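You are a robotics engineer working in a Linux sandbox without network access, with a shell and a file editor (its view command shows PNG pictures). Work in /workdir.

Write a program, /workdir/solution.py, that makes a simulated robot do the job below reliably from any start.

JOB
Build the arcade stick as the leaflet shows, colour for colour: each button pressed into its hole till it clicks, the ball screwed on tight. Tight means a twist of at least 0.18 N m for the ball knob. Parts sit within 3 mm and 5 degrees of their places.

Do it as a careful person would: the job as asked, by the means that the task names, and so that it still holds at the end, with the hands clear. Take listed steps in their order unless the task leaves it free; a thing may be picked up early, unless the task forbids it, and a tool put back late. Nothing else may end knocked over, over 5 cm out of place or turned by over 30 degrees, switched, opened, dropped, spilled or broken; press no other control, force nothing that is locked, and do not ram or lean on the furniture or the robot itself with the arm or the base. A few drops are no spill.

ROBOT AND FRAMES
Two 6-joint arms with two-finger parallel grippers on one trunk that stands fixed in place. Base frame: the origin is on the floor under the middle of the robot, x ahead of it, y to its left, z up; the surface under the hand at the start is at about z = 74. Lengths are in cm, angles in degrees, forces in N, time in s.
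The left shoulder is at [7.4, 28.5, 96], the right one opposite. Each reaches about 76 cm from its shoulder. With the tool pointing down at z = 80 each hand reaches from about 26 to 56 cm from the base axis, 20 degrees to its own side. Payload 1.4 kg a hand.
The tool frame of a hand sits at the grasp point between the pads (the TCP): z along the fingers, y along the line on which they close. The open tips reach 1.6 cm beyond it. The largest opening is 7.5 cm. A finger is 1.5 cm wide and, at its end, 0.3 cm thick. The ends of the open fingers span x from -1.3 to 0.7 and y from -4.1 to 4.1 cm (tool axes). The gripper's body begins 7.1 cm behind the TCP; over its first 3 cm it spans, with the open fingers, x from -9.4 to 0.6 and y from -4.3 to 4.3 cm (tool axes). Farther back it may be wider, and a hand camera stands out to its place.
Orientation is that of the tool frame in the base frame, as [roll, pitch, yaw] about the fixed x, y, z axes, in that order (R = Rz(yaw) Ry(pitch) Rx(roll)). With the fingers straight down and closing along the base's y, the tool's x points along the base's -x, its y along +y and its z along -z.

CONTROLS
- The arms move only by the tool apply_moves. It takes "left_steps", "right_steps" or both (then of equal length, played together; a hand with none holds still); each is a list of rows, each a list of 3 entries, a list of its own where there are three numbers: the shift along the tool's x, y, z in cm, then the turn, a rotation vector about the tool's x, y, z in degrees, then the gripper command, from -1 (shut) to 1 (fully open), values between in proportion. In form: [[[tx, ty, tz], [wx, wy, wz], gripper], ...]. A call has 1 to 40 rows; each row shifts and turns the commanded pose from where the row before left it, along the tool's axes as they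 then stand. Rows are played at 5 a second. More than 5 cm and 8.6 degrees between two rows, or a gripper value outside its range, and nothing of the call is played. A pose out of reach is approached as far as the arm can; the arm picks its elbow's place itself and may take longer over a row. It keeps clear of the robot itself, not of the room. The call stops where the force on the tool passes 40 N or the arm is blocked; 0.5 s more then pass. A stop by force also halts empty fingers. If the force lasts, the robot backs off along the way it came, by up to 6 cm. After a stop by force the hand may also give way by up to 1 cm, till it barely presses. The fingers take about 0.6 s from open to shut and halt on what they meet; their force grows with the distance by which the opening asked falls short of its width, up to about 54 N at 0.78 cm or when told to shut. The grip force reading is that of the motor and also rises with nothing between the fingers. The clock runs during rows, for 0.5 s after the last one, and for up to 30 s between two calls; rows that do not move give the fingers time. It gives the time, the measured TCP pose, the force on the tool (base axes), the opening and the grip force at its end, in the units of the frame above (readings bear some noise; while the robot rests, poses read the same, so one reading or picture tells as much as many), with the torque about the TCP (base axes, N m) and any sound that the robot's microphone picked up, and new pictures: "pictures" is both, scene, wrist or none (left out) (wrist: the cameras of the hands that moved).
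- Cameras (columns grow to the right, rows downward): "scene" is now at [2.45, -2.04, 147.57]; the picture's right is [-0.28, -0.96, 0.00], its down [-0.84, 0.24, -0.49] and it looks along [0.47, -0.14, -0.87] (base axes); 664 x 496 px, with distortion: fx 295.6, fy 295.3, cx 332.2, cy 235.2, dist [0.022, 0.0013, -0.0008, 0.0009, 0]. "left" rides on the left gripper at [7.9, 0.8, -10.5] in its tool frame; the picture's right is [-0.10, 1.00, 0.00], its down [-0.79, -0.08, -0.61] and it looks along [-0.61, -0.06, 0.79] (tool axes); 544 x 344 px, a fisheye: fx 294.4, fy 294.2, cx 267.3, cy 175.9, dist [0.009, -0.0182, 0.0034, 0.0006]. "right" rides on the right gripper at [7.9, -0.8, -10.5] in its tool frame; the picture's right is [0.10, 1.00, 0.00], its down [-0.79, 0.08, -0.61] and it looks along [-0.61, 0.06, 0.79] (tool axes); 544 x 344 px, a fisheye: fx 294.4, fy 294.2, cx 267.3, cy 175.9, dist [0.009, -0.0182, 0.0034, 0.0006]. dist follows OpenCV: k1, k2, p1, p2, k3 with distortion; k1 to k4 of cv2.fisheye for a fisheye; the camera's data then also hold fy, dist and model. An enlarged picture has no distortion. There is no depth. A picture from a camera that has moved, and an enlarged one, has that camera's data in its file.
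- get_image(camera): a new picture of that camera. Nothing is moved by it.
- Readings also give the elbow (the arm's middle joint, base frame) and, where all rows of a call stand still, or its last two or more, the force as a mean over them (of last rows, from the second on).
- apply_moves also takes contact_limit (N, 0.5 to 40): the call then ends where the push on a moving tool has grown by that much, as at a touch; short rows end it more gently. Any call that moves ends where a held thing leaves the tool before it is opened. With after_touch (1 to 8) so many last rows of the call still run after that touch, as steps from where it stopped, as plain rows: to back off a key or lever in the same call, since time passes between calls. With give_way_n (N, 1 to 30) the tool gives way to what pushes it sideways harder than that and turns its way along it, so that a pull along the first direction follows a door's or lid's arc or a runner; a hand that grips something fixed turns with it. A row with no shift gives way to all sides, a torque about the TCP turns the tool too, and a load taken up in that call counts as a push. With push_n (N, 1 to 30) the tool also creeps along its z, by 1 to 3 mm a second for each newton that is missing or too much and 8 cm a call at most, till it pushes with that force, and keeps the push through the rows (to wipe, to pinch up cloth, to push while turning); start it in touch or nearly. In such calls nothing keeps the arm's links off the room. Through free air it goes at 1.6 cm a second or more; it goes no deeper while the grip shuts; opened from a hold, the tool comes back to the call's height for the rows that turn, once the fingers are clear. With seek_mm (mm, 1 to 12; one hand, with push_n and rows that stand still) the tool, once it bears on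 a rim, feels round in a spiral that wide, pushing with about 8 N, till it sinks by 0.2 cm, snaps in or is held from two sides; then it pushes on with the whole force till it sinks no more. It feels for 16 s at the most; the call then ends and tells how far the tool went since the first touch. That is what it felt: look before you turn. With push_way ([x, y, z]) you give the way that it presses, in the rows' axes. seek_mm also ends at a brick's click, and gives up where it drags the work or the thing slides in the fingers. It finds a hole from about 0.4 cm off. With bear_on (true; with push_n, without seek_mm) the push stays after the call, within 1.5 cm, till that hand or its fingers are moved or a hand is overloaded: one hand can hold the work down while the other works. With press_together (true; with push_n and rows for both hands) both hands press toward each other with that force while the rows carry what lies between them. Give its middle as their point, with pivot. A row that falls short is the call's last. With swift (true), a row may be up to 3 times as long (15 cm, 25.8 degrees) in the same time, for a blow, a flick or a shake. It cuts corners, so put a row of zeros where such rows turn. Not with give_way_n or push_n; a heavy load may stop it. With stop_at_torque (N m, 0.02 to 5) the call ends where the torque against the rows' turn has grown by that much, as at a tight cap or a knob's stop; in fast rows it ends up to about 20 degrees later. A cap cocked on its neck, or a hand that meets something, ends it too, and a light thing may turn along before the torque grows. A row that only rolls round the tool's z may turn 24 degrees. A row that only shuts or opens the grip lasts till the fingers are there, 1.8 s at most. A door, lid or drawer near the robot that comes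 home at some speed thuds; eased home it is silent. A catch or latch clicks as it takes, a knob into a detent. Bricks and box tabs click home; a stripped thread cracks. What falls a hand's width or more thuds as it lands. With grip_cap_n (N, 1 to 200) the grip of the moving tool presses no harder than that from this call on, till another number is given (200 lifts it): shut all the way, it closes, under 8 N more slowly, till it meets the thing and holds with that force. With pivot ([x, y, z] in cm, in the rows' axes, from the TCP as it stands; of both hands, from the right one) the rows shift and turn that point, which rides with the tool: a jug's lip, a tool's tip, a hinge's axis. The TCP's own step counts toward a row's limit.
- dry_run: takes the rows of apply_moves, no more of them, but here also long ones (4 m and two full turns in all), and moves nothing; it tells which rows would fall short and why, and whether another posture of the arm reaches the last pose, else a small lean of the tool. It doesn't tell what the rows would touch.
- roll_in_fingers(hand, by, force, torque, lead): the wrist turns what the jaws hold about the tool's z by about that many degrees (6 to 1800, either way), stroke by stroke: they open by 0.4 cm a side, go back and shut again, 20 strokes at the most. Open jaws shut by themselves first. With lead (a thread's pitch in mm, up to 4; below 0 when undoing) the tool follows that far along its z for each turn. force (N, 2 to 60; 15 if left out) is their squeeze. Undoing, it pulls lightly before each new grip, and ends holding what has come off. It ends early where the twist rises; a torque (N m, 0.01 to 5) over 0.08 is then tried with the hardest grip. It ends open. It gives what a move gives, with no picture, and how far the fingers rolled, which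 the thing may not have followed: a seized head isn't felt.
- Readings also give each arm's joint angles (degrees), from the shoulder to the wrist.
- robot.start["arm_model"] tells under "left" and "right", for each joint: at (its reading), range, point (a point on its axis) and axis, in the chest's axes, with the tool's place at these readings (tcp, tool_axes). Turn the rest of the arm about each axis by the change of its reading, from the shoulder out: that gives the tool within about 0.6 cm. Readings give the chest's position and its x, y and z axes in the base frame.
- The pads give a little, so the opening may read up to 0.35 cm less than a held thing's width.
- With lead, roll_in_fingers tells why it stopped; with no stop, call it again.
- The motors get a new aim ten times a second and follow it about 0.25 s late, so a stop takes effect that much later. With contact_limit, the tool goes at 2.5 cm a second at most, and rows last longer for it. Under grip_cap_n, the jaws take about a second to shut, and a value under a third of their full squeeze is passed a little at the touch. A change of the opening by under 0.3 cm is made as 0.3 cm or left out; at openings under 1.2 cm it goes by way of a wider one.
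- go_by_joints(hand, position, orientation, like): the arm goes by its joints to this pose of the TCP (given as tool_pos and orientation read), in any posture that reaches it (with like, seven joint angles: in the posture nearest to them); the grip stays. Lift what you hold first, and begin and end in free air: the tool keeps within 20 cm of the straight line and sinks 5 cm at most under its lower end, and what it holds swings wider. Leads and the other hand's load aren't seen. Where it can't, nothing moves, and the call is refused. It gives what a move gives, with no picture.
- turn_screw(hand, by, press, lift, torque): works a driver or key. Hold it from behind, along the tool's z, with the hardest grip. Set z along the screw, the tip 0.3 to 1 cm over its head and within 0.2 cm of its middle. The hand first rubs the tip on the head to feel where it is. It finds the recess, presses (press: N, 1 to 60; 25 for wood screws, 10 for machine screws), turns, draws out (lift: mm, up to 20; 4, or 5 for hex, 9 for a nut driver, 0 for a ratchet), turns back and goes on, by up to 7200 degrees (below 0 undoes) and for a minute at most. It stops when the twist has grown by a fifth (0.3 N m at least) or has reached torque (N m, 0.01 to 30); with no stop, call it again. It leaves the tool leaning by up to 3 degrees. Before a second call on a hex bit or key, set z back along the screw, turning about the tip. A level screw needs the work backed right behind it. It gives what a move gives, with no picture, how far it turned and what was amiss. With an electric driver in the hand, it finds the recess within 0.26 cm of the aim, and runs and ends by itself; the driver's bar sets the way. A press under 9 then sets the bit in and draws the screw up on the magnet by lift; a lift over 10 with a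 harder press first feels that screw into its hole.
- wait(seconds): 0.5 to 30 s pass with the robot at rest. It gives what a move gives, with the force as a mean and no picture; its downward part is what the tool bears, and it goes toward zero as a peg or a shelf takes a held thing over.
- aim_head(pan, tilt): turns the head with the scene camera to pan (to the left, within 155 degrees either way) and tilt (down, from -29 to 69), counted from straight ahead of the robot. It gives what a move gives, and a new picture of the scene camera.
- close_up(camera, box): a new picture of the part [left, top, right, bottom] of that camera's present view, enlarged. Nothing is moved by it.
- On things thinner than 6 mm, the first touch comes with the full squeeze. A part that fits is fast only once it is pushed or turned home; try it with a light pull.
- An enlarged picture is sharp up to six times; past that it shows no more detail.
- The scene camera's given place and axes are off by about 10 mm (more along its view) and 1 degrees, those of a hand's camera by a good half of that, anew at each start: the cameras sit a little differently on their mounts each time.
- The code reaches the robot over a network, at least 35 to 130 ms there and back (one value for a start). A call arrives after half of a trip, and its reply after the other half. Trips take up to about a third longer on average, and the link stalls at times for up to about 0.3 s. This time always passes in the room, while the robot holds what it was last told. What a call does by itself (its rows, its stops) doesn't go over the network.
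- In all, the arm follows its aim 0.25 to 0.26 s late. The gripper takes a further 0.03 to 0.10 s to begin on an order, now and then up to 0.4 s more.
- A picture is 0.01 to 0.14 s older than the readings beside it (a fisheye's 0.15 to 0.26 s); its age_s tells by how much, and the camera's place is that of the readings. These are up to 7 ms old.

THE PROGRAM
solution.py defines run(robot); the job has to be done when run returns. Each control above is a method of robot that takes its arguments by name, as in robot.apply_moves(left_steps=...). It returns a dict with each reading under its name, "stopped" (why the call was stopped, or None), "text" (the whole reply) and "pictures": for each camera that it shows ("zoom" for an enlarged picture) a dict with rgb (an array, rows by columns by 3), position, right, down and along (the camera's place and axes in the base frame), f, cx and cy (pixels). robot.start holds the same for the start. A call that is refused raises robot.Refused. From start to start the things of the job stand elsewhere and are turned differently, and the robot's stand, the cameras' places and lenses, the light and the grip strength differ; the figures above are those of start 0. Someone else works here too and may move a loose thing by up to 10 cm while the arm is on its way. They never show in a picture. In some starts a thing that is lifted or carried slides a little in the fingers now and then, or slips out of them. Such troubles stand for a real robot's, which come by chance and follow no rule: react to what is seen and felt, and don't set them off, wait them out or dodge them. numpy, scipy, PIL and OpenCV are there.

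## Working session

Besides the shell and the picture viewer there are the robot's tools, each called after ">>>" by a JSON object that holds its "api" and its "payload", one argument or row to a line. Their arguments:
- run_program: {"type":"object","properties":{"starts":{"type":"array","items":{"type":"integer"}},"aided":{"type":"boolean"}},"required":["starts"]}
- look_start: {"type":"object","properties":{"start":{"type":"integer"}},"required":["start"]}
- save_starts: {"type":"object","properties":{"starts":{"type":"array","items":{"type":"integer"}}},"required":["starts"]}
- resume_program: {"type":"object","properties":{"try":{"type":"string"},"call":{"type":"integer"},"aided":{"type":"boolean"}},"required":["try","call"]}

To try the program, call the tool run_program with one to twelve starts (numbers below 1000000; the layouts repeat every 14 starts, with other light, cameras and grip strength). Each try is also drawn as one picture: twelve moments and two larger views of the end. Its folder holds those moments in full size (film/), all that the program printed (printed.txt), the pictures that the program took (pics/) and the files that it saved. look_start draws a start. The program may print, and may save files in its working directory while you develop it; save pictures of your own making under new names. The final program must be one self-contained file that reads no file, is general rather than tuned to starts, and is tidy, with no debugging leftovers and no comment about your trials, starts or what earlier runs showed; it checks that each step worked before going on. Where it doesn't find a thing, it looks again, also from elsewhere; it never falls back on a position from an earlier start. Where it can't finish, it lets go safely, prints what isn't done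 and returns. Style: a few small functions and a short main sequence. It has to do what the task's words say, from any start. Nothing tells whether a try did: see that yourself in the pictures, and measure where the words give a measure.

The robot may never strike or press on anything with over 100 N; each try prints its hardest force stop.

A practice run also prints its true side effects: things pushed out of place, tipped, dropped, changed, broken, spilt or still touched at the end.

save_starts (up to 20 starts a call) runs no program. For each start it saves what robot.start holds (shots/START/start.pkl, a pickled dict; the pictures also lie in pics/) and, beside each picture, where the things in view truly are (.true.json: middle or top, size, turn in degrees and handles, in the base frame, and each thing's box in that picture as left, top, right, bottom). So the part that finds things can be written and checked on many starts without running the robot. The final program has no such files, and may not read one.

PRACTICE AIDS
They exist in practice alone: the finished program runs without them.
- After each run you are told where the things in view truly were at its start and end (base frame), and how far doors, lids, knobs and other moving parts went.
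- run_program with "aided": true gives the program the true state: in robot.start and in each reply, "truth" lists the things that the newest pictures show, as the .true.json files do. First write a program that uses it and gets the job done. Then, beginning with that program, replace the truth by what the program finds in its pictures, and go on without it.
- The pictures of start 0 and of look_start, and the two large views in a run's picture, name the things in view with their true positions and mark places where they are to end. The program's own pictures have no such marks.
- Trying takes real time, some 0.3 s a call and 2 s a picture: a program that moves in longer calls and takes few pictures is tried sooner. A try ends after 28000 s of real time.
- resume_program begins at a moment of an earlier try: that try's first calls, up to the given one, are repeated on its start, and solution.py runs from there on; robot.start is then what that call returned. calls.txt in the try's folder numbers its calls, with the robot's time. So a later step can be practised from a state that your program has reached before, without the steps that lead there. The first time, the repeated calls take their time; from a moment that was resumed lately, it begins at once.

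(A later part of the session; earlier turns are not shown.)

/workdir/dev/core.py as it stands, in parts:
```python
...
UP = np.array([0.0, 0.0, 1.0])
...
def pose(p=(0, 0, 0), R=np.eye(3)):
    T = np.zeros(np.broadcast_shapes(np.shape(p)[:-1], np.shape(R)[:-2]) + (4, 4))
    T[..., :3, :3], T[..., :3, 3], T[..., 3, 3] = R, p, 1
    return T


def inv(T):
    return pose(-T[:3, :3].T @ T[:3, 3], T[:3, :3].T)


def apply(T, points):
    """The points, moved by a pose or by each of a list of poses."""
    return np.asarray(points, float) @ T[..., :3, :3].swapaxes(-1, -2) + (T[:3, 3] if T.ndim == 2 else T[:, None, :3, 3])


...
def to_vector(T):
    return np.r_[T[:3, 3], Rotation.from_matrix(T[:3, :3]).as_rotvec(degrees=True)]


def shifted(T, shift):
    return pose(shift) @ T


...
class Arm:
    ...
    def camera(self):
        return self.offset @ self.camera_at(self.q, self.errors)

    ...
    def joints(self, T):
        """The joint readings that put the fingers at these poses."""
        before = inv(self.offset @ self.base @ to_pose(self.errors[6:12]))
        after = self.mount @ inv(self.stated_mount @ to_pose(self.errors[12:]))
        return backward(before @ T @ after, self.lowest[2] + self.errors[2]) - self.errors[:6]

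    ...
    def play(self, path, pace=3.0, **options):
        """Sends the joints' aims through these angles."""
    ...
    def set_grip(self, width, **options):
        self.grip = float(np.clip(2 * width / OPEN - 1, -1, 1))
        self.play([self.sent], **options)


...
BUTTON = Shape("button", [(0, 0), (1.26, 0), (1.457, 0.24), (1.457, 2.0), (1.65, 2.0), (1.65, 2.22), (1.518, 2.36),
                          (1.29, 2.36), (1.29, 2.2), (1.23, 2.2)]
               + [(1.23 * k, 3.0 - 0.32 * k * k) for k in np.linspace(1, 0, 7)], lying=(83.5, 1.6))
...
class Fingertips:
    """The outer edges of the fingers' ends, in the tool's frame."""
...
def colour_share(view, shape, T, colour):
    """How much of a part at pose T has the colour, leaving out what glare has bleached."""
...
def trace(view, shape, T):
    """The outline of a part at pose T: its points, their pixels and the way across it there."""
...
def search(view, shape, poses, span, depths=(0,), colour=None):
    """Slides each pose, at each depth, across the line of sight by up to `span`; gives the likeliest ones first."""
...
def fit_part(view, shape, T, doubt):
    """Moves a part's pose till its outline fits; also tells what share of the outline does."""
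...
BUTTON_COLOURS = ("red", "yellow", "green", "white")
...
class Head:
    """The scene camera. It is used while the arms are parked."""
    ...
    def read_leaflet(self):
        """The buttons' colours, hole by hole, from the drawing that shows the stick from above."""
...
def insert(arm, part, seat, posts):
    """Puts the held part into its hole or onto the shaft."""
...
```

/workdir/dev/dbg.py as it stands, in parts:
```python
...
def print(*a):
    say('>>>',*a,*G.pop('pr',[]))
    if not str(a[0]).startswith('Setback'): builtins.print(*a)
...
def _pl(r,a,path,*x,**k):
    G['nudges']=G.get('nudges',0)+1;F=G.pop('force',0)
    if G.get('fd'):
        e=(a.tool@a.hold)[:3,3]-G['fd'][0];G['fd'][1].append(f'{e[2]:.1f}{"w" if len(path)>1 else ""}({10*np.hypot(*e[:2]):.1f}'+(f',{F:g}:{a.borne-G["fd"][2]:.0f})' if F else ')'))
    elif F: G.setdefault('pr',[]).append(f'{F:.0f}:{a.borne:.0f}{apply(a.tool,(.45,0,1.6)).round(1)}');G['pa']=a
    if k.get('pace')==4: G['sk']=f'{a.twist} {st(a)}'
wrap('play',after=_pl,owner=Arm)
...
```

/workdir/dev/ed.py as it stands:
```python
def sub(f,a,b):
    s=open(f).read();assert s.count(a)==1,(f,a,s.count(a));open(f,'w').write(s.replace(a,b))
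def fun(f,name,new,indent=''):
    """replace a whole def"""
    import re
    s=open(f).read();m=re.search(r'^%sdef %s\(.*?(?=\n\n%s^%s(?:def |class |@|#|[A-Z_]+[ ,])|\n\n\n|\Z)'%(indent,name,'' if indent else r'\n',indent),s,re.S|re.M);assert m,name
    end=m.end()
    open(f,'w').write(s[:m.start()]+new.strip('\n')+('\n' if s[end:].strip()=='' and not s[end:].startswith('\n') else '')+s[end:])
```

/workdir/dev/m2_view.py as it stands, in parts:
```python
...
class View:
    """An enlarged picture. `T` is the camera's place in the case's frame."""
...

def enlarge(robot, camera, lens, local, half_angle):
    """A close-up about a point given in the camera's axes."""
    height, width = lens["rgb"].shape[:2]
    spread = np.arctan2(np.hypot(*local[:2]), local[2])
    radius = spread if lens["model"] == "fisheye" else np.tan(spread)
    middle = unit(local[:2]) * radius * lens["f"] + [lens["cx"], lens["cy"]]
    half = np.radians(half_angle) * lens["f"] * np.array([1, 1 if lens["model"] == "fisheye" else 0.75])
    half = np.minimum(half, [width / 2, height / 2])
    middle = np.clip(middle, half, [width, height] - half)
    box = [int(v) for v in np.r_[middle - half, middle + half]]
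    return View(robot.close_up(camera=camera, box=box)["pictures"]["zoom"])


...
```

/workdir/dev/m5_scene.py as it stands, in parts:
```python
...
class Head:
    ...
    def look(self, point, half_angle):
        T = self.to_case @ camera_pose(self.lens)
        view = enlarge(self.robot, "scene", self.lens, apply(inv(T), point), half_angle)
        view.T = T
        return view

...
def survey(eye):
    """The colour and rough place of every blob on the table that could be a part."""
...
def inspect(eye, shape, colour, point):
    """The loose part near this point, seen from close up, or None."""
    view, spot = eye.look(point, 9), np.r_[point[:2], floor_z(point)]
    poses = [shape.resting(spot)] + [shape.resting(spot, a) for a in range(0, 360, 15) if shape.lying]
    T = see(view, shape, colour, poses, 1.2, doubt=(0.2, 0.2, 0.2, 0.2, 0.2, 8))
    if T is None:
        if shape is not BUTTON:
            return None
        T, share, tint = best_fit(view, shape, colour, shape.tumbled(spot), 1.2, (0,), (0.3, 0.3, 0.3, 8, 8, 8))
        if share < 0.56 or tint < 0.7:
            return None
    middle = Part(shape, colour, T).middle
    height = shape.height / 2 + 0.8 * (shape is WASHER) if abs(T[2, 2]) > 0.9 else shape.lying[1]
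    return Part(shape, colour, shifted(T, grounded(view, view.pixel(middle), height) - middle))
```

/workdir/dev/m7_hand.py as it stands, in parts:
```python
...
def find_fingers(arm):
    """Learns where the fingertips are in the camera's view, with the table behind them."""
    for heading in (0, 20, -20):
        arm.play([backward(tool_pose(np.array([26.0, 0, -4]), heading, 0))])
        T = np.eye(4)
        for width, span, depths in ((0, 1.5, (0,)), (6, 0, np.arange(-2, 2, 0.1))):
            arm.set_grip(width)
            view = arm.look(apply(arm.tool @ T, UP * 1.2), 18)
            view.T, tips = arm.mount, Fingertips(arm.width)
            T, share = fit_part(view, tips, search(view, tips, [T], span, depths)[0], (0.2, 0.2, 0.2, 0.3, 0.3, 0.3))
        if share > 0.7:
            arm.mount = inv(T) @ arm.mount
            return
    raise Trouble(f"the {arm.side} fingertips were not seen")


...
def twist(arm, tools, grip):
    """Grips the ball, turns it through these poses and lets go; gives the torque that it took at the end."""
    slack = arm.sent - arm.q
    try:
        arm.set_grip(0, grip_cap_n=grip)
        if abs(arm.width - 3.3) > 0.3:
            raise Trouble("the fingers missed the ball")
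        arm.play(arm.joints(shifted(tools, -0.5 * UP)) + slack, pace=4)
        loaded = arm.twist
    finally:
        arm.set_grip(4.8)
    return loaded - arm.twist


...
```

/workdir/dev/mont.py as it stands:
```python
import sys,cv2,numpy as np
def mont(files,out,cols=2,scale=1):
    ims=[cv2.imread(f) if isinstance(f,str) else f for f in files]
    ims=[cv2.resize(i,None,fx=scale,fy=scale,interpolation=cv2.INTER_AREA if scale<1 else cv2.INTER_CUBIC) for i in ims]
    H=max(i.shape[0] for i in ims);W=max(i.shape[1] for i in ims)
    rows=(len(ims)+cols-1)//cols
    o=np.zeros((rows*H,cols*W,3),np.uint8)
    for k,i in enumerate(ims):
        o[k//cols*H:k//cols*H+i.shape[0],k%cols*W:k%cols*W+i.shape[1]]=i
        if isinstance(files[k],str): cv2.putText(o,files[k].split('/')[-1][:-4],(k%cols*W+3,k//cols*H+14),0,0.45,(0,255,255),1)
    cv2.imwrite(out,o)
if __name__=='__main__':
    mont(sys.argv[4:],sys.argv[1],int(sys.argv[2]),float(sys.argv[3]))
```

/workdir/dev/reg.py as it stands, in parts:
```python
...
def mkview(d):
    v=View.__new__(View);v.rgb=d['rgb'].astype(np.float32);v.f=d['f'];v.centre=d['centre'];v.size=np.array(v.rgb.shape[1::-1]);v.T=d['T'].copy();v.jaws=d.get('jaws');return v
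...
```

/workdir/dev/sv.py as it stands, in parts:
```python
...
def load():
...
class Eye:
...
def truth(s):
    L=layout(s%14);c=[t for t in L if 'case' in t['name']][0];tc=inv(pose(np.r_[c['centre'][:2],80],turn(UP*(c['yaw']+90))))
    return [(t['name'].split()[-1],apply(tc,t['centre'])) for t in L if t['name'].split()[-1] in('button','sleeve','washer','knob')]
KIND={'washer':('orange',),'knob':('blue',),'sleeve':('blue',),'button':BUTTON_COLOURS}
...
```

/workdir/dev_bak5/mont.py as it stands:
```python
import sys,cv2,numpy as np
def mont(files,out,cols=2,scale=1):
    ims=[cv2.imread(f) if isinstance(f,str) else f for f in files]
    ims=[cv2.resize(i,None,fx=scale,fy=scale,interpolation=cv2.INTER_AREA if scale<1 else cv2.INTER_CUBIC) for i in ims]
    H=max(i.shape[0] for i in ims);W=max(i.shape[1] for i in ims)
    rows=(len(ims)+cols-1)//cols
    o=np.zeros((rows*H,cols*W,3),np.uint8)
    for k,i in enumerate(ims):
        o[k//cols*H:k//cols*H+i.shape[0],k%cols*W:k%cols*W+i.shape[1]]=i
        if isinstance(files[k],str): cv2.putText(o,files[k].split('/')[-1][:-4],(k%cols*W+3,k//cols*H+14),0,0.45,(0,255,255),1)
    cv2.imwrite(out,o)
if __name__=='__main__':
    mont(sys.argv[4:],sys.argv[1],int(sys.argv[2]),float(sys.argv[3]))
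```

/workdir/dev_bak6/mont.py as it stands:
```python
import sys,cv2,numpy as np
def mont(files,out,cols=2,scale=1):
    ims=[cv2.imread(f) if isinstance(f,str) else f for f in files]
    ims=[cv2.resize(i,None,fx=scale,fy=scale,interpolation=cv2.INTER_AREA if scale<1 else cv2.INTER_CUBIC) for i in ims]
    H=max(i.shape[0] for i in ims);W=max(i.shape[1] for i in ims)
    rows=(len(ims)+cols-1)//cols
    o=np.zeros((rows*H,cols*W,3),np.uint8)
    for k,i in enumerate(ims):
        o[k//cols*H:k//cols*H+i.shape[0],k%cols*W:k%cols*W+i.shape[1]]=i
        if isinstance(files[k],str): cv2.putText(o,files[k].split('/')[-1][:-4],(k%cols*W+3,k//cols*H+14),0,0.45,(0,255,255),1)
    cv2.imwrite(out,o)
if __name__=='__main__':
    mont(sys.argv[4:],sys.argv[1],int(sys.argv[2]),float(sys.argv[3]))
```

```bash
cd /workdir; cp -r dev dev_bak7; cd dev; export OMP_NUM_THREADS=1; python3 - <<'E'
from ed import *
sub('m2_view.py','''def enlarge(robot, camera, lens, local, half_angle):
    """A close-up about a point given in the camera's axes."""''','''def white_balance(rgb):
    """The gains that take a camera's colour cast out, judged by a whole picture of it."""
    pixels = np.float32(rgb[::4, ::4]).reshape(-1, 3)
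    pixels = pixels[(pixels.min(1) > 20) & (pixels.max(1) < 245)]
    grey = np.median(pixels / pixels.mean(1, keepdims=True), 0)
    return grey.max() / grey


def enlarge(robot, camera, lens, local, half_angle):
    """A close-up about a point given in the camera's axes. `lens` is a whole picture of that camera."""''')
sub('m2_view.py','''    return View(robot.close_up(camera=camera, box=box)["pictures"]["zoom"])''','''    view = View(robot.close_up(camera=camera, box=box)["pictures"]["zoom"])
    view.rgb = np.minimum(view.rgb * white_balance(lens["rgb"]), 255)
    return view''')
sub('m5_scene.py','for a in range(0, 360, 15) if shape.lying]','for a in range(0, 360, 6) if shape.lying]')
sub('m7_hand.py','''        T = np.eye(4)
        for width, span, depths in ((0, 1.5, (0,)), (6, 0, np.arange(-2, 2, 0.1))):
            arm.set_grip(width)
            view = arm.look(apply(arm.tool @ T, UP * 1.2), 18)
            view.T, tips = arm.mount, Fingertips(arm.width)
            T, share = fit_part(view, tips, search(view, tips, [T], span, depths)[0], (0.2, 0.2, 0.2, 0.3, 0.3, 0.3))
        if share > 0.7:
            arm.mount = inv(T) @ arm.mount
            return
''','''        gap = np.eye(4)
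        for width, span, depths in ((0, 1.5, (0,)), (6, 0, np.arange(-2.5, 2.5, 0.1))):
            arm.set_grip(width)
            view, tips = arm.look(apply(arm.tool @ gap, UP * 1.2), 18), Fingertips(arm.width)
            guess = search(view, tips, [arm.tool @ gap], span, depths)[0]
            T, share = fit_part(view, tips, guess, (0.2, 0.2, 0.2, 0.3, 0.3, 0.3))
            gap = inv(arm.tool) @ T
        if share > 0.7:
            arm.mount = inv(gap) @ arm.mount
            return
''')
sub('m7_hand.py','''        arm.play(arm.joints(shifted(tools, -0.5 * UP)) + slack, pace=4)''','''        arm.play(arm.joints(shifted(tools, -0.5 * UP)) + slack)''')
sub('dbg.py',"if k.get('pace')==4: G['sk']","if len(path)>4: G['sk']")
E
./mk.sh; cat > x.py <<'E'
import sv
from sv import *
for wb in (0,1):
    D=load();nf=0;print('wb',wb,len(D))
    for s,v,_ in D:
        if wb:
            f=sorted(glob.glob(f'/workdir/runs/0[2-9]*_start{s}/pics/*_scene.png'))[-1];v.rgb=np.minimum(v.rgb*white_balance(cv2.imread(f)[...,::-1]),255)
        B=survey(Eye(v));T=truth(s)
        miss=[(n,p.round()) for n,p in T if not any(c in KIND[n] and np.linalg.norm((b-p)[:2])<1.8 for c,b in B)]
        false=[f'{c[0]}({b[0]:.0f},{b[1]:.0f})' for c,b in B if not any(np.linalg.norm((b-p)[:2])<2.2 for n,p in T)];nf+=len(false)
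        if miss or any(f[0]!="w" for f in false): print(s,'miss',miss,'false',*[f for f in false if f[0]!='w'])
    print('false',nf)
E
python3 x.py; sed -n '/def read_leaflet/,/^def inspect/p' m5_scene.py
```

```text
wb 0 55
15 miss [] false o(4,42) o(6,48)
22 miss [] false o(8,42)
32 miss [] false b(-1,8) o(7,48)
42 miss [] false o(4,48) o(5,40)
43 miss [] false o(7,45) o(7,48)
53 miss [] false o(7,43)
63 miss [] false o(4,42) o(4,46)
64 miss [] false o(7,48) o(8,44)
65 miss [] false o(6,39) o(6,47)
66 miss [] false o(7,43) o(7,49)
67 miss [] false o(6,43)
71 miss [] false o(6,43)
73 miss [] false o(-44,20) o(-44,30) o(-44,39) o(6,27) o(7,43)
82 miss [] false o(7,43)
false 78
wb 1 55
15 miss [] false o(4,42) o(6,48)
22 miss [] false o(6,48)
23 miss [] false o(4,40) o(6,47)
32 miss [] false b(-1,8)
33 miss [] false b(-1,8)
37 miss [] false b(4,-4)
41 miss [] false o(4,48)
42 miss [] false o(4,47) o(5,41)
43 miss [] false o(6,49)
44 miss [] false o(5,39) o(6,47)
58 miss [] false b(-1,8)
63 miss [] false o(4,42) o(4,46)
false 69
    def read_leaflet(self):
        """The buttons' colours, hole by hole, from the drawing that shows the stick from above."""
        window, scales = grid((-4.5, 4.5), (-6, 6), 0.07), np.arange(0.3, 0.41, 0.015)
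        drawings = []
        for scale in scales:
            points = window / scale
            disc = np.linalg.norm(points[..., None, :] - HOLES, axis=-1).min(-1) < 1.5
            paper = (abs(points[..., :2]) > CASE_HALF + [0.4, 0]).any(-1)
            drawings.append((np.float32(disc | paper), (abs(points[..., :2]) < CASE_HALF + [2, 0.8]).all(-1)))
        sheet = np.array([(0.3, 0, 0.92), (0, 1, 0), (0, 0, 0)]) * [[1.1], [1], [1]]
        for half_angle in (12, 18, 28):
            middle = np.array([24.5, -13.0, -2.5])
            view = self.look(middle, half_angle)
            flat = sample(view.rgb, view.pixel(middle + grid((-half_angle, half_angle), (-1.5 * half_angle, 1.5 * half_angle), 0.07) @ sheet))
            score, index, corner = best_match(flat.max(2), drawings)
            spots = np.int32(corner + (HOLES * scales[index] - window[0, 0])[:, :2] / 0.07)
            shares = np.array([[tinted(flat[r - 3:r + 4, c - 3:c + 4], colour).mean() for colour in BUTTON_COLOURS]
                               for r, c in spots])
            if score > 0.6 and (shares.max(1) > 0.7).all():
                return [BUTTON_COLOURS[k] for k in shares.argmax(1)]
        raise Trouble("the leaflet could not be read")


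def survey(eye):
    """The colour and rough place of every blob on the table that could be a part."""
    view, step = eye.look(np.array([-18.0, 0, TABLE_Z]), 34), 0.15
    uv = view.pixel(grid((-48, 16), (-52, 52), step) + UP * (TABLE_Z + 2))
    rgb, blobs = blur(sample(view.rgb, uv), 0.7), []
    around = cv2.medianBlur(np.uint8(rgb), 81) + 1.0
    light = around.mean(2)
    for colour in BUTTON_COLOURS + ("blue", "orange"):
        mask = tinted(rgb, colour)
        if colour in ("blue", "orange"):
            mask |= tinted(100 * rgb / around, colour)
        if colour in ("white", "orange"):
            mask &= (rgb.min(2) if colour == "white" else 1.06 * rgb.max(2)) > np.minimum(1.3 * light, 240)
        disc = cv2.getStructuringElement(cv2.MORPH_ELLIPSE, {"white": (9, 9), "orange": (4, 10)}.get(colour, (4, 4)))
        mask = np.float32(cv2.morphologyEx(np.uint8(mask & view.inside(uv)), cv2.MORPH_OPEN, disc))
        density = blur(mask, 1.0 / step)
        peaks = (density > (0.08 if colour == "blue" else 0.22)) & (density == cv2.dilate(density, np.ones((25, 25))))
        peaks &= blur(mask, 2.5 / step) < 0.5
        spots = cv2.connectedComponentsWithStats(cv2.dilate(np.uint8(peaks), np.ones((9, 9))))[3][1:]
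        blobs += [(colour, grounded(view, uv[int(row), int(column)], 1.8)) for column, row in spots]
    return blobs


def inspect(eye, shape, colour, point):
```

```bash
cd /workdir/dev; export OMP_NUM_THREADS=1; cat > x.py <<'E'
from reg import *
import collections,json
out=collections.defaultdict(list)
for run in sorted(glob.glob('/workdir/runs/03[37]_*')):
    g={c:white_balance(cv2.imread(sorted(glob.glob(run+f'/pics/*_{c}.png'))[-1 if c=='scene' else 0])[...,::-1]) for c in ('scene','left','right')};side=None
    for l in open(run+'/dbg.txt'):
        m=re.match(r'\s+(plan|stroke) (left|right)',l)
        if m: side=m[2]
        m=re.match(r'\s+k(\d+) (\w+) (\w+) (\w+) (OK|none) ([\d.]+) ([\d.]+) ',l)
        if not m or float(m[6])<.5 or m[2]=='tumbled': continue
        d=pickle.load(open(glob.glob(f'{run}/k{int(m[1]):03d}_*.pkl')[0],'rb'));v=mkview(d);sh=globals()[m[4].upper()]
        v.rgb=np.minimum(v.rgb*g['scene' if v.T[2,3]>50 else side],255)
        t=colour_share(v,sh,d['P'],m[3])
        others=max(colour_share(v,sh,d['P'],c) for c in BUTTON_COLOURS if c!=m[3]) if sh is BUTTON else 0
        out[m[2],m[3],m[4]].append((round(t,2),float(m[7]),float(m[6]),round(others,2),run[-2:]+'/'+m[1]))
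for k,v in sorted(out.items()):
    print(k,len(v),'old min',min(x[1] for x in v),'new',[(float(x[0]),x[2],x[4]) for x in sorted(v)[:3]],'other',float(max(x[3] for x in v)))
E
python3 x.py
```

```text
('find_hold', 'blue', 'ball') 40 old min 0.75 new [(0.83, 0.98, '75/133'), (0.85, 0.89, '73/137'), (0.85, 1.0, '82/129')] other 0.0
('find_hold', 'blue', 'sleeve') 56 old min 0.63 new [(0.72, 0.86, '60/110'), (0.73, 0.99, '82/107'), (0.74, 1.0, '82/109')] other 0.0
('find_hold', 'green', 'button') 86 old min 0.54 new [(0.53, 0.73, '82/33'), (0.55, 0.74, '57/37'), (0.58, 0.76, '82/31')] other 0.35
('find_hold', 'orange', 'washer') 40 old min 0.63 new [(0.8, 0.99, '65/116'), (0.88, 0.99, '65/118'), (0.88, 0.99, '70/114')] other 0.0
('find_hold', 'red', 'button') 90 old min 0.6 new [(0.65, 0.79, '82/67'), (0.68, 0.85, '73/69'), (0.71, 0.77, '82/9')] other 0.25
('find_hold', 'white', 'button') 86 old min 0.86 new [(0.9, 0.76, '82/45'), (0.92, 0.89, '76/92'), (0.92, 0.87, '58/86')] other 0.03
('find_hold', 'yellow', 'button') 90 old min 0.43 new [(0.76, 0.83, '57/25'), (0.78, 0.82, '82/95'), (0.8, 0.81, '82/97')] other 0.25
('find_part', 'blue', 'ball') 303 old min 0.63 new [(0.69, 0.94, '82/125'), (0.73, 0.98, '70/132'), (0.73, 0.96, '70/133')] other 0.0
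('find_part', 'blue', 'sleeve') 46 old min 0.56 new [(0.66, 0.93, '66/101'), (0.74, 0.97, '57/101'), (0.78, 0.98, '82/105')] other 0.0
('find_part', 'green', 'button') 94 old min 0.37 new [(0.39, 0.87, '65/29'), (0.41, 0.82, '57/33'), (0.5, 0.73, '82/29')] other 0.42
('find_part', 'orange', 'washer') 40 old min 0.18 new [(0.14, 1.0, '76/120'), (0.25, 0.99, '72/120'), (0.48, 1.0, '64/112')] other 0.0
('find_part', 'red', 'button') 92 old min 0.62 new [(0.67, 0.88, '66/5'), (0.72, 0.86, '71/5'), (0.73, 0.84, '69/5')] other 0.35
('find_part', 'white', 'button') 107 old min 0.03 new [(0.91, 0.84, '57/78'), (0.92, 0.85, '76/47'), (0.92, 0.87, '57/45')] other 0.01
('find_part', 'yellow', 'button') 94 old min 0.44 new [(0.75, 0.86, '82/17'), (0.84, 0.87, '82/93'), (0.85, 0.91, '74/26')] other 0.51
('inspect', 'blue', 'ball') 21 old min 0.89 new [(0.94, 0.95, '57/118'), (0.97, 0.9, '82/123'), (0.97, 0.84, '64/120')] other 0.0
('inspect', 'blue', 'sleeve') 23 old min 0.53 new [(0.71, 0.87, '57/98'), (0.74, 0.81, '71/94'), (0.92, 0.84, '66/98')] other 0.0
('inspect', 'green', 'button') 73 old min 0.56 new [(0.56, 0.84, '68/27'), (0.56, 0.84, '68/50'), (0.74, 0.78, '66/30')] other 0.35
('inspect', 'orange', 'washer') 23 old min 0.95 new [(0.99, 0.65, '62/121'), (0.99, 0.7, '63/105'), (1.0, 0.78, '69/133')] other 0.0
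('inspect', 'red', 'button') 70 old min 0.92 new [(0.95, 0.73, '68/61'), (0.95, 0.69, '72/3'), (0.95, 0.72, '82/61')] other 0.36
('inspect', 'white', 'button') 95 old min 0.98 new [(1.0, 0.62, '82/72'), (1.0, 0.63, '82/39'), (1.0, 0.69, '82/38')] other 0.0
('inspect', 'yellow', 'button') 74 old min 0.97 new [(0.97, 0.69, '83/15'), (0.97, 0.73, '72/15'), (0.97, 0.69, '81/15')] other 0.54
('seated', 'blue', 'ball') 44 old min 0.92 new [(0.96, 0.82, '62/150'), (0.96, 0.89, '57/136'), (0.97, 0.82, '57/125')] other 0.0
('seated', 'blue', 'sleeve') 41 old min 0.1 new [(0.17, 0.71, '74/131'), (0.2, 0.75, '70/116'), (0.2, 0.79, '87/126')] other 0.0
('seated', 'green', 'button') 86 old min 0.51 new [(0.69, 0.64, '66/40'), (0.76, 0.6, '66/38'), (0.76, 0.65, '66/63')] other 0.37
('seated', 'orange', 'washer') 20 old min 0.44 new [(0.66, 0.67, '63/112'), (0.7, 0.68, '87/125'), (0.71, 0.68, '58/119')] other 0.0
('seated', 'red', 'button') 86 old min 0.91 new [(0.9, 0.55, '87/72'), (0.91, 0.55, '83/10'), (0.92, 0.64, '69/21')] other 0.4
('seated', 'white', 'button') 84 old min 0.98 new [(0.99, 0.54, '75/92'), (0.99, 0.55, '82/79'), (0.99, 0.6, '75/94')] other 0.0
('seated', 'yellow', 'button') 86 old min 0.92 new [(0.92, 0.56, '87/104'), (0.92, 0.6, '87/106'), (0.92, 0.66, '64/98')] other 0.68
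```

```bash
cd /workdir/dev; export OMP_NUM_THREADS=1; cat > y.py <<'E'
from core import *
import json,glob,sys,pickle,re
np.set_printoptions(precision=2,suppress=True,linewidth=200)
def load(f):
    j=json.load(open(f[:-4]+'.json'));j['rgb']=cv2.imread(f)[:,:,::-1];return View(j)
M={s:pose((7.9,-.8*k,-10.5),Rotation.from_matrix(np.array([[.1*k,1,0],[-.79,.08*k,-.61],[-.61,.06*k,.79]]).T).as_matrix()) for s,k in (('right',1),('left',-1))}
B=pose((0,0,20))
for run in sorted(glob.glob('../runs/037*')):
    fs=[f for f in sorted(glob.glob(run+'/pics/0[0-9][0-9]_zoom.png'))];V=[load(f) for f in fs]
    V=[v for v in V if 740<v.f<880 and 98<v.T[2,3]<106 and abs(v.T[1,3])>25 and abs(v.T[2,2]+.79)<.05]
    o=[]
    for a,b in zip(V[::2],V[1::2]):
        side='left' if a.T[1,3]>0 else 'right';T=B
        for v,(width,span,depths) in zip((a,b),((0,1.5,(0,)),(6,0,np.arange(-2.5,2.5,.1)))):
            v.T=B@M[side];tips=Fingertips(width)
            T,share=fit_part(v,tips,search(v,tips,[T],span,depths)[0],(0.2,0.2,0.2,0.3,0.3,0.3))
        o.append(f'{side[0]} {share:.2f} {to_vector(inv(B)@T)[:3]}')
    # leaflet
    cks=sorted(glob.glob(run+'/ck*.pkl'))
    if cks:
        d=pickle.load(open(cks[0],'rb'));v=load(fs[1]);v.T=d['to_case']@v.T;v.rgb=np.minimum(v.rgb*white_balance(d['lens']['rgb']),255)
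        h=Head.__new__(Head);h.look=lambda *a:v
        try: o.append(''.join(c[0] for c in h.read_leaflet()))
        except Trouble as e: o.append(str(e))
    print(run[-2:],*o,sep=' | ')
E
python3 y.py; rm y.py
```

```text
70 | l 1.00 [ 0.75  0.   -0.73] | r 1.00 [0.72 0.04 0.58] | rygwgrwy
71 | l 1.00 [ 0.66 -0.22 -0.56] | r 1.00 [ 0.6  -1.22 -0.55] | rygwgrwy
72 | l 0.96 [-0.45 -0.05 -0.36] | r 1.00 [0.47 0.1  0.03] | rygwgrwy
73 | l 0.99 [-0.01  0.16 -0.07] | r 1.00 [ 0.17  0.15 -0.42] | rygwgrwy
74 | l 0.76 [ 1.04 -0.4  -0.5 ] | l 0.94 [ 1.14 -0.38 -1.08] | r 1.00 [ 0.84  0.14 -0.29] | rygwgrwy
75 | l 0.97 [ 0.19  0.41 -0.28] | r 1.00 [ 0.47 -0.06 -0.15] | rygwgrwy
76 | l 0.97 [0.04 0.06 0.19] | r 0.97 [ 0.04 -0.46 -0.47] | rygwgrwy
77 | l 0.97 [-0.03 -0.53 -0.47] | r 0.88 [ 0.35 -0.17 -1.38] | r 0.93 [ 0.37 -0.17 -1.63] | r 0.78 [ 0.24 -0.16 -1.1 ]
81 | l 0.41 [-0.2  -1.63 -0.05] | r 1.00 [ 0.24  0.65 -0.11] | rygwgrwy
82 | l 0.97 [-0.41 -0.46  0.65] | r 1.00 [ 0.39 -0.24 -0.49] | rygwgrwy
83 | l 1.00 [-0.06 -0.15  0.39] | r 0.99 [0.05 0.06 0.38] | rygwgrwy
87 | l 0.93 [-0.57 -0.34  0.89] | r 1.00 [-0.05 -0.14  0.37] | rygwgrwy
```

```bash
cd /workdir/dev; export OMP_NUM_THREADS=1; cat > x.py <<'E'
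from core import *
import json,glob,sys,pickle,re
from mont import mont
np.set_printoptions(precision=2,suppress=True,linewidth=200)
def load(f):
    j=json.load(open(f[:-4]+'.json'));j['rgb']=cv2.imread(f)[:,:,::-1];return View(j)
M={s:pose((7.9,-.8*k,-10.5),Rotation.from_matrix(np.array([[.1*k,1,0],[-.79,.08*k,-.61],[-.61,.06*k,.79]]).T).as_matrix()) for s,k in (('right',1),('left',-1))}
B=pose((0,0,20))
class Tips2(Fingertips):
    def __init__(self, width):
        width += 0.21 * (width > 0.5)
        edge = np.array([(0.455 - 0.18 * z, z) for z in np.arange(0, 1.41, 0.05)]
                        + [(0.19, 1.45), (0.176, 1.5), (0.148, 1.56), (0.135,1.585),(0.12, 1.605),(0.1,1.62), (0.08, 1.63),(0.06,1.635),(0.04,1.638)])
        self.points = np.vstack([np.insert(edge * [side, 1] + [side * width / 2, 0], 0, 0.55, 1) for side in (-1, 1)])
        self.along = np.vstack([np.insert(np.gradient(edge, axis=0) * [side, 1], 0, 0, 1) for side in (-1, 1)])
ims=[]
for run in sorted(glob.glob('../runs/037*')):
    fs=[f for f in sorted(glob.glob(run+'/pics/0[0-9][0-9]_zoom.png'))];V=[load(f) for f in fs]
    V=[v for v in V if 740<v.f<880 and 98<v.T[2,3]<106 and abs(v.T[1,3])>25 and abs(v.T[2,2]+.79)<.05]
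    for a,b in zip(V[::2],V[1::2]):
      side='left' if a.T[1,3]>0 else 'right';o=[]
      for cls,sp in ((Fingertips,0),(Fingertips,.3),(Tips2,.3)):
        T=B
        for v,(width,span,depths) in zip((a,b),((0,2.2,(0,)),(6,sp,np.arange(-2.5,2.5,.1)))):
            v.T=B@M[side];tips=cls(width)
            T,share=fit_part(v,tips,search(v,tips,[T],span,depths)[0],(0.2,0.2,0.2,0.3,0.3,0.3))
        o.append(f'{share:.2f} {to_vector(inv(B)@T)[:3]}')
      print(run[-2:],side[0],*o,sep=' | ')
      im=cv2.resize(v.rgb.astype(np.uint8)[:,:,::-1],None,fx=2,fy=2);uv=trace(v,tips,T)[1]*2+.5
      for p in uv: cv2.circle(im,tuple(np.int32(p*16)),12,(255,0,255),-1,cv2.LINE_AA,4)
      n=len(uv)//2;ims.append(np.hstack([cv2.getRectSubPix(im,(110,150),tuple(map(float,uv[k]+[0,45]))) for k in (n-1,-1)]))
mont(ims,'/tmp/a.png',7,1.1)
E
python3 x.py
```

```text
70 | l | 1.00 [ 0.75  0.   -0.73] | 1.00 [ 0.75  0.   -0.76] | 1.00 [ 0.76  0.   -0.77]
70 | r | 1.00 [0.72 0.04 0.58] | 1.00 [0.72 0.04 0.57] | 0.99 [0.73 0.04 0.56]
71 | l | 1.00 [ 0.66 -0.22 -0.56] | 1.00 [ 0.67 -0.22 -0.59] | 1.00 [ 0.67 -0.22 -0.6 ]
71 | r | 1.00 [ 0.6  -1.22 -0.55] | 1.00 [ 0.6  -1.22 -0.55] | 1.00 [ 0.6  -1.22 -0.58]
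72 | l | 0.96 [-0.45 -0.05 -0.36] | 0.99 [-0.4  -0.05 -0.54] | 0.92 [-0.45 -0.05 -0.37]
72 | r | 1.00 [0.47 0.1  0.03] | 1.00 [0.47 0.1  0.02] | 1.00 [0.48 0.1  0.01]
73 | l | 0.99 [-0.01  0.16 -0.07] | 0.99 [-0.01  0.16 -0.07] | 1.00 [-0.    0.16 -0.08]
73 | r | 1.00 [ 0.17  0.15 -0.42] | 1.00 [ 0.17  0.15 -0.43] | 1.00 [ 0.18  0.15 -0.45]
74 | l | 0.76 [ 1.04 -0.4  -0.5 ] | 1.00 [ 1.23 -0.37 -1.41] | 0.34 [-0.14 -0.02  1.67]
74 | l | 0.94 [ 1.14 -0.38 -1.08] | 1.00 [ 1.2  -0.37 -1.35] | 1.00 [ 1.2  -0.37 -1.37]
74 | r | 1.00 [ 0.84  0.14 -0.29] | 1.00 [ 0.84  0.14 -0.3 ] | 1.00 [ 0.85  0.13 -0.32]
75 | l | 0.97 [ 0.19  0.41 -0.28] | 0.99 [ 0.23  0.41 -0.45] | 0.95 [ 0.24  0.41 -0.45]
75 | r | 1.00 [ 0.47 -0.06 -0.15] | 1.00 [ 0.48 -0.06 -0.17] | 0.99 [ 0.48 -0.06 -0.18]
76 | l | 0.97 [0.04 0.06 0.19] | 0.97 [0.04 0.06 0.19] | 0.95 [0.05 0.06 0.18]
76 | r | 0.97 [ 0.04 -0.46 -0.47] | 0.97 [ 0.04 -0.46 -0.48] | 0.95 [ 0.05 -0.46 -0.48]
77 | l | 0.97 [-0.03 -0.53 -0.47] | 0.99 [-0.03 -0.52 -0.48] | 0.96 [-0.02 -0.52 -0.5 ]
77 | r | 0.88 [ 0.35 -0.17 -1.38] | 1.00 [ 0.43 -0.18 -1.73] | 0.99 [ 0.44 -0.18 -1.75]
77 | r | 0.93 [ 0.37 -0.17 -1.63] | 1.00 [ 0.37 -0.17 -1.63] | 1.00 [ 0.37 -0.17 -1.65]
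77 | r | 0.78 [ 0.24 -0.16 -1.1 ] | 1.00 [ 0.37 -0.17 -1.63] | 1.00 [ 0.37 -0.17 -1.65]
81 | l | 0.38 [-0.19 -1.62 -0.12] | 0.57 [ 1.32 -0.86 -1.84] | 0.59 [ 1.34 -0.82 -2.12]
81 | r | 1.00 [ 0.24  0.65 -0.11] | 1.00 [ 0.24  0.65 -0.11] | 1.00 [ 0.25  0.65 -0.13]
82 | l | 0.97 [-0.41 -0.46  0.65] | 0.96 [-0.34 -0.45  0.35] | 0.78 [-1.09 -0.85  1.87]
82 | r | 1.00 [ 0.39 -0.24 -0.5 ] | 1.00 [ 0.39 -0.24 -0.5 ] | 1.00 [ 0.4  -0.24 -0.52]
83 | l | 1.00 [-0.06 -0.15  0.39] | 1.00 [-0.06 -0.15  0.39] | 1.00 [-0.05 -0.15  0.37]
83 | r | 0.99 [0.05 0.06 0.38] | 0.99 [0.05 0.06 0.38] | 0.97 [0.06 0.06 0.36]
87 | l | 0.93 [-0.57 -0.34  0.89] | 0.93 [-0.57 -0.34  0.89] | 0.89 [-0.61 -0.35  1.08]
87 | r | 1.00 [-0.05 -0.14  0.37] | 1.00 [-0.05 -0.14  0.37] | 1.00 [-0.04 -0.14  0.35]
```

View /tmp/a.png

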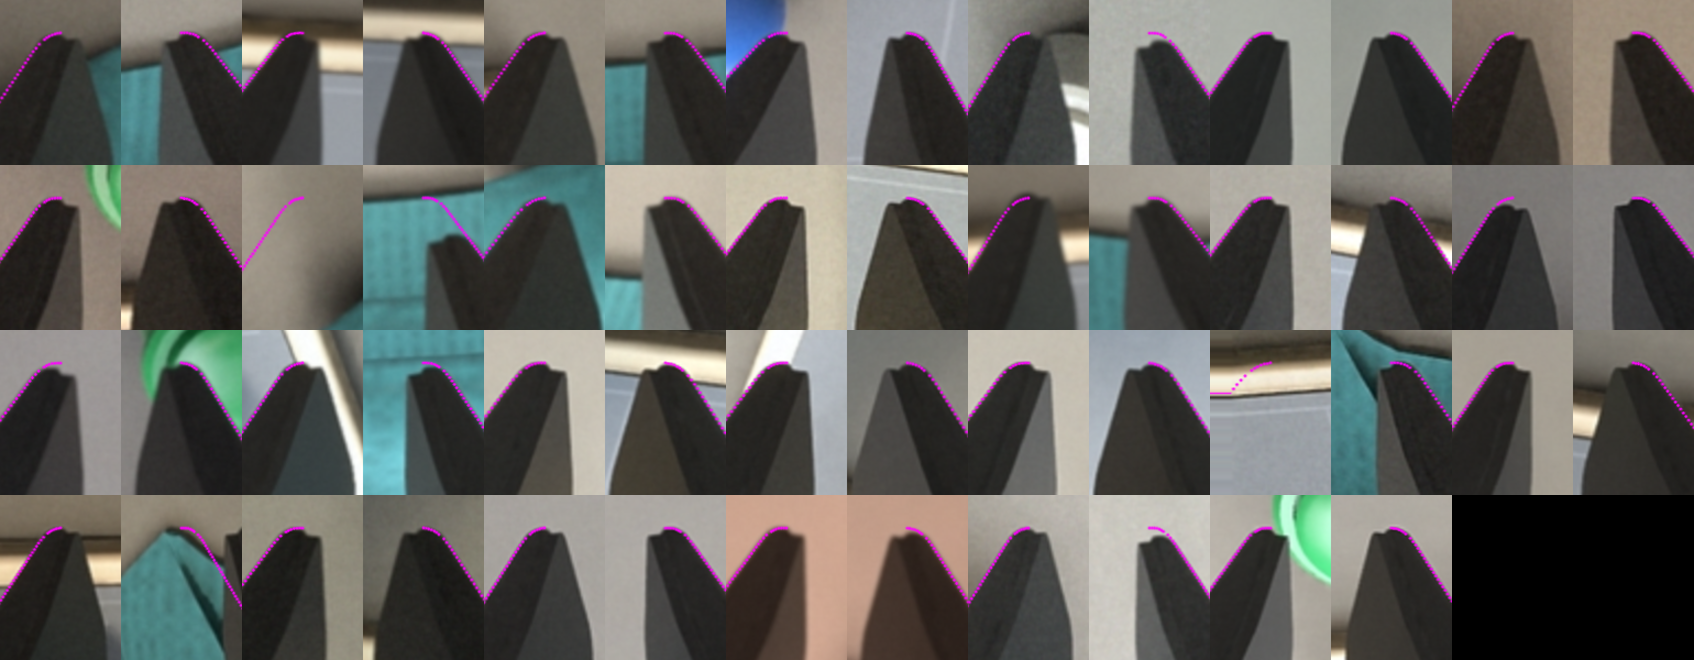

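```bash
cd /workdir/dev; export OMP_NUM_THREADS=1; cat > x.py <<'E'
from core import *
import json,glob,pickle
from mont import mont
np.set_printoptions(precision=2,suppress=True,linewidth=200)
run='../runs/037_start81'
ims=[]
for f in sorted(glob.glob(run+'/pics/0[0-9][0-9]_zoom.png')):
    j=json.load(open(f[:-4]+'.json'))
    if 740<j['f']<880 and 98<j['position'][2]<108 and j['position'][1]>25: print(f,j);ims.append(cv2.imread(f))
mont(ims,'/tmp/a.png',4,.8)
for r in sorted(glob.glob('../runs/03[37]*')):
    c=sorted(glob.glob(r+'/ck*.pkl'))
    if c: print(r[-2:],[(to_vector(a['stated_mount']@inv(a['mount']))[:3],a['stated_mount'][:3,3]) for a in pickle.load(open(c[0],'rb'))['arms']])
E
python3 x.py | sed 's/array//g'
```

```text
../runs/037_start81/pics/030_zoom.png {'position': [23.9, 30.54, 102.46], 'right': [0.0971, 0.9952, 0.0008], 'down': [0.7873, -0.0774, 0.6117], 'along': [0.6089, -0.0588, -0.7911], 'f': 796.8, 'cx': 267.9, 'cy': 325.9, 'age_s': 0.188}
../runs/037_start81/pics/033_zoom.png {'position': [23.91, 30.55, 102.46], 'right': [0.0967, 0.9953, 0.0009], 'down': [0.7872, -0.077, 0.6119], 'along': [0.6092, -0.0584, -0.7909], 'f': 794.3, 'cx': 296.4, 'cy': 335.6, 'age_s': 0.206}
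57 [(([-0.99,  0.39,  0.36]), ([  7.87,   0.81, -10.43])), (([-0.35,  0.09,  0.04]), ([  7.93,  -0.81, -10.44]))]
58 [(([-0.4 ,  0.35,  1.49]), ([  7.83,   0.85, -10.29])), (([-0.21,  0.03, -0.  ]), ([  7.89,  -0.79, -10.42]))]
60 [(([-0.64, -0.17,  0.56]), ([  7.88,   0.7 , -10.44])), (([0.  , 0.45, 0.24]), ([  7.94,  -0.81, -10.44]))]
62 [(([0.17, 0.36, 0.22]), ([  7.99,   0.76, -10.42])), (([ 0.  ,  0.31, -0.31]), ([  7.92,  -0.74, -10.42]))]
63 [(([-0.3 ,  0.24,  0.48]), ([  7.86,   0.76, -10.41])), (([-0.33, -0.52, -0.2 ]), ([  7.9 ,  -0.81, -10.41]))]
64 [(([-0.4 , -0.15,  0.53]), ([  7.96,   0.71, -10.43])), (([ 0.16,  0.02, -0.17]), ([  7.96,  -0.77, -10.46]))]
65 [(([ 0.66, -0.11,  0.48]), ([  7.95,   0.72, -10.39])), (([ 0.07, -0.63,  0.17]), ([  7.96,  -0.78, -10.46]))]
66 [(([ 0.3 ,  0.57, -0.17]), ([  7.86,   0.71, -10.45])), (([-0.65,  0.22, -0.22]), ([  7.92,  -0.81, -10.4 ]))]
67 [(([-1.23,  0.01,  0.52]), ([  7.96,   0.78, -10.46])), (([ 0.8 , -0.51,  0.8 ]), ([  8.22,  -0.78, -10.22]))]
68 [(([ 0.6 , -0.12,  0.71]), ([  7.96,   0.82, -10.35])), (([-0.15, -0.16, -0.41]), ([  7.9 ,  -0.76, -10.46]))]
69 [(([0.07, 0.14, 0.27]), ([  7.86,   0.84, -10.39])), (([-0.17,  0.24, -0.08]), ([  7.92,  -0.78, -10.46]))]
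70 [(([ 0.8 , -0.01, -0.63]), ([  7.97,   0.76, -10.41])), (([0.74, 0.11, 0.61]), ([  7.94,  -0.73, -10.48]))]
71 [(([ 0.61, -0.27, -0.59]), ([  7.84,   0.75, -10.44])), (([ 0.62, -1.25, -0.52]), ([  7.94,  -0.79, -10.43]))]
72 [(([-0.35, -0.12, -0.45]), ([  7.93,   0.71, -10.43])), (([0.45, 0.09, 0.09]), ([  7.9 ,  -0.78, -10.43]))]
73 [(([ 0.03,  0.08, -0.02]), ([  7.96,   0.71, -10.42])), (([ 0.14,  0.15, -0.3 ]), ([  7.93,  -0.8 , -10.43]))]
74 [(([ 1.23, -0.36, -0.99]), ([  7.99,   0.83, -10.4 ])), (([ 0.85,  0.14, -0.23]), ([  7.92,  -0.74, -10.45]))]
75 [(([ 0.09,  0.32, -0.13]), ([  7.85,   0.69, -10.41])), (([ 0.49, -0.06, -0.03]), ([  7.97,  -0.79, -10.41]))]
76 [(([0.01, 0.1 , 0.26]), ([  7.87,   0.82, -10.41])), (([ 0.04, -0.45, -0.47]), ([  7.88,  -0.77, -10.45]))]
81 [(([-0.23, -0.49,  0.69]), ([  7.94,   0.7 , -10.44])), (([ 0.26,  0.68, -0.06]), ([  7.94,  -0.76, -10.47]))]
82 [(([-0.42, -0.51,  0.72]), ([  7.9 ,   0.73, -10.42])), (([ 0.4 , -0.23, -0.43]), ([  7.95,  -0.79, -10.47]))]
83 [(([-0.06, -0.22,  0.37]), ([  7.86,   0.71, -10.44])), (([0.13, 0.06, 0.38]), ([  7.96,  -0.78, -10.44]))]
87 [(([-0.65, -0.43,  1.16]), ([  7.88,   0.69, -10.3 ])), (([-0.06, -0.09,  0.4 ]), ([  7.93,  -0.75, -10.43]))]
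```

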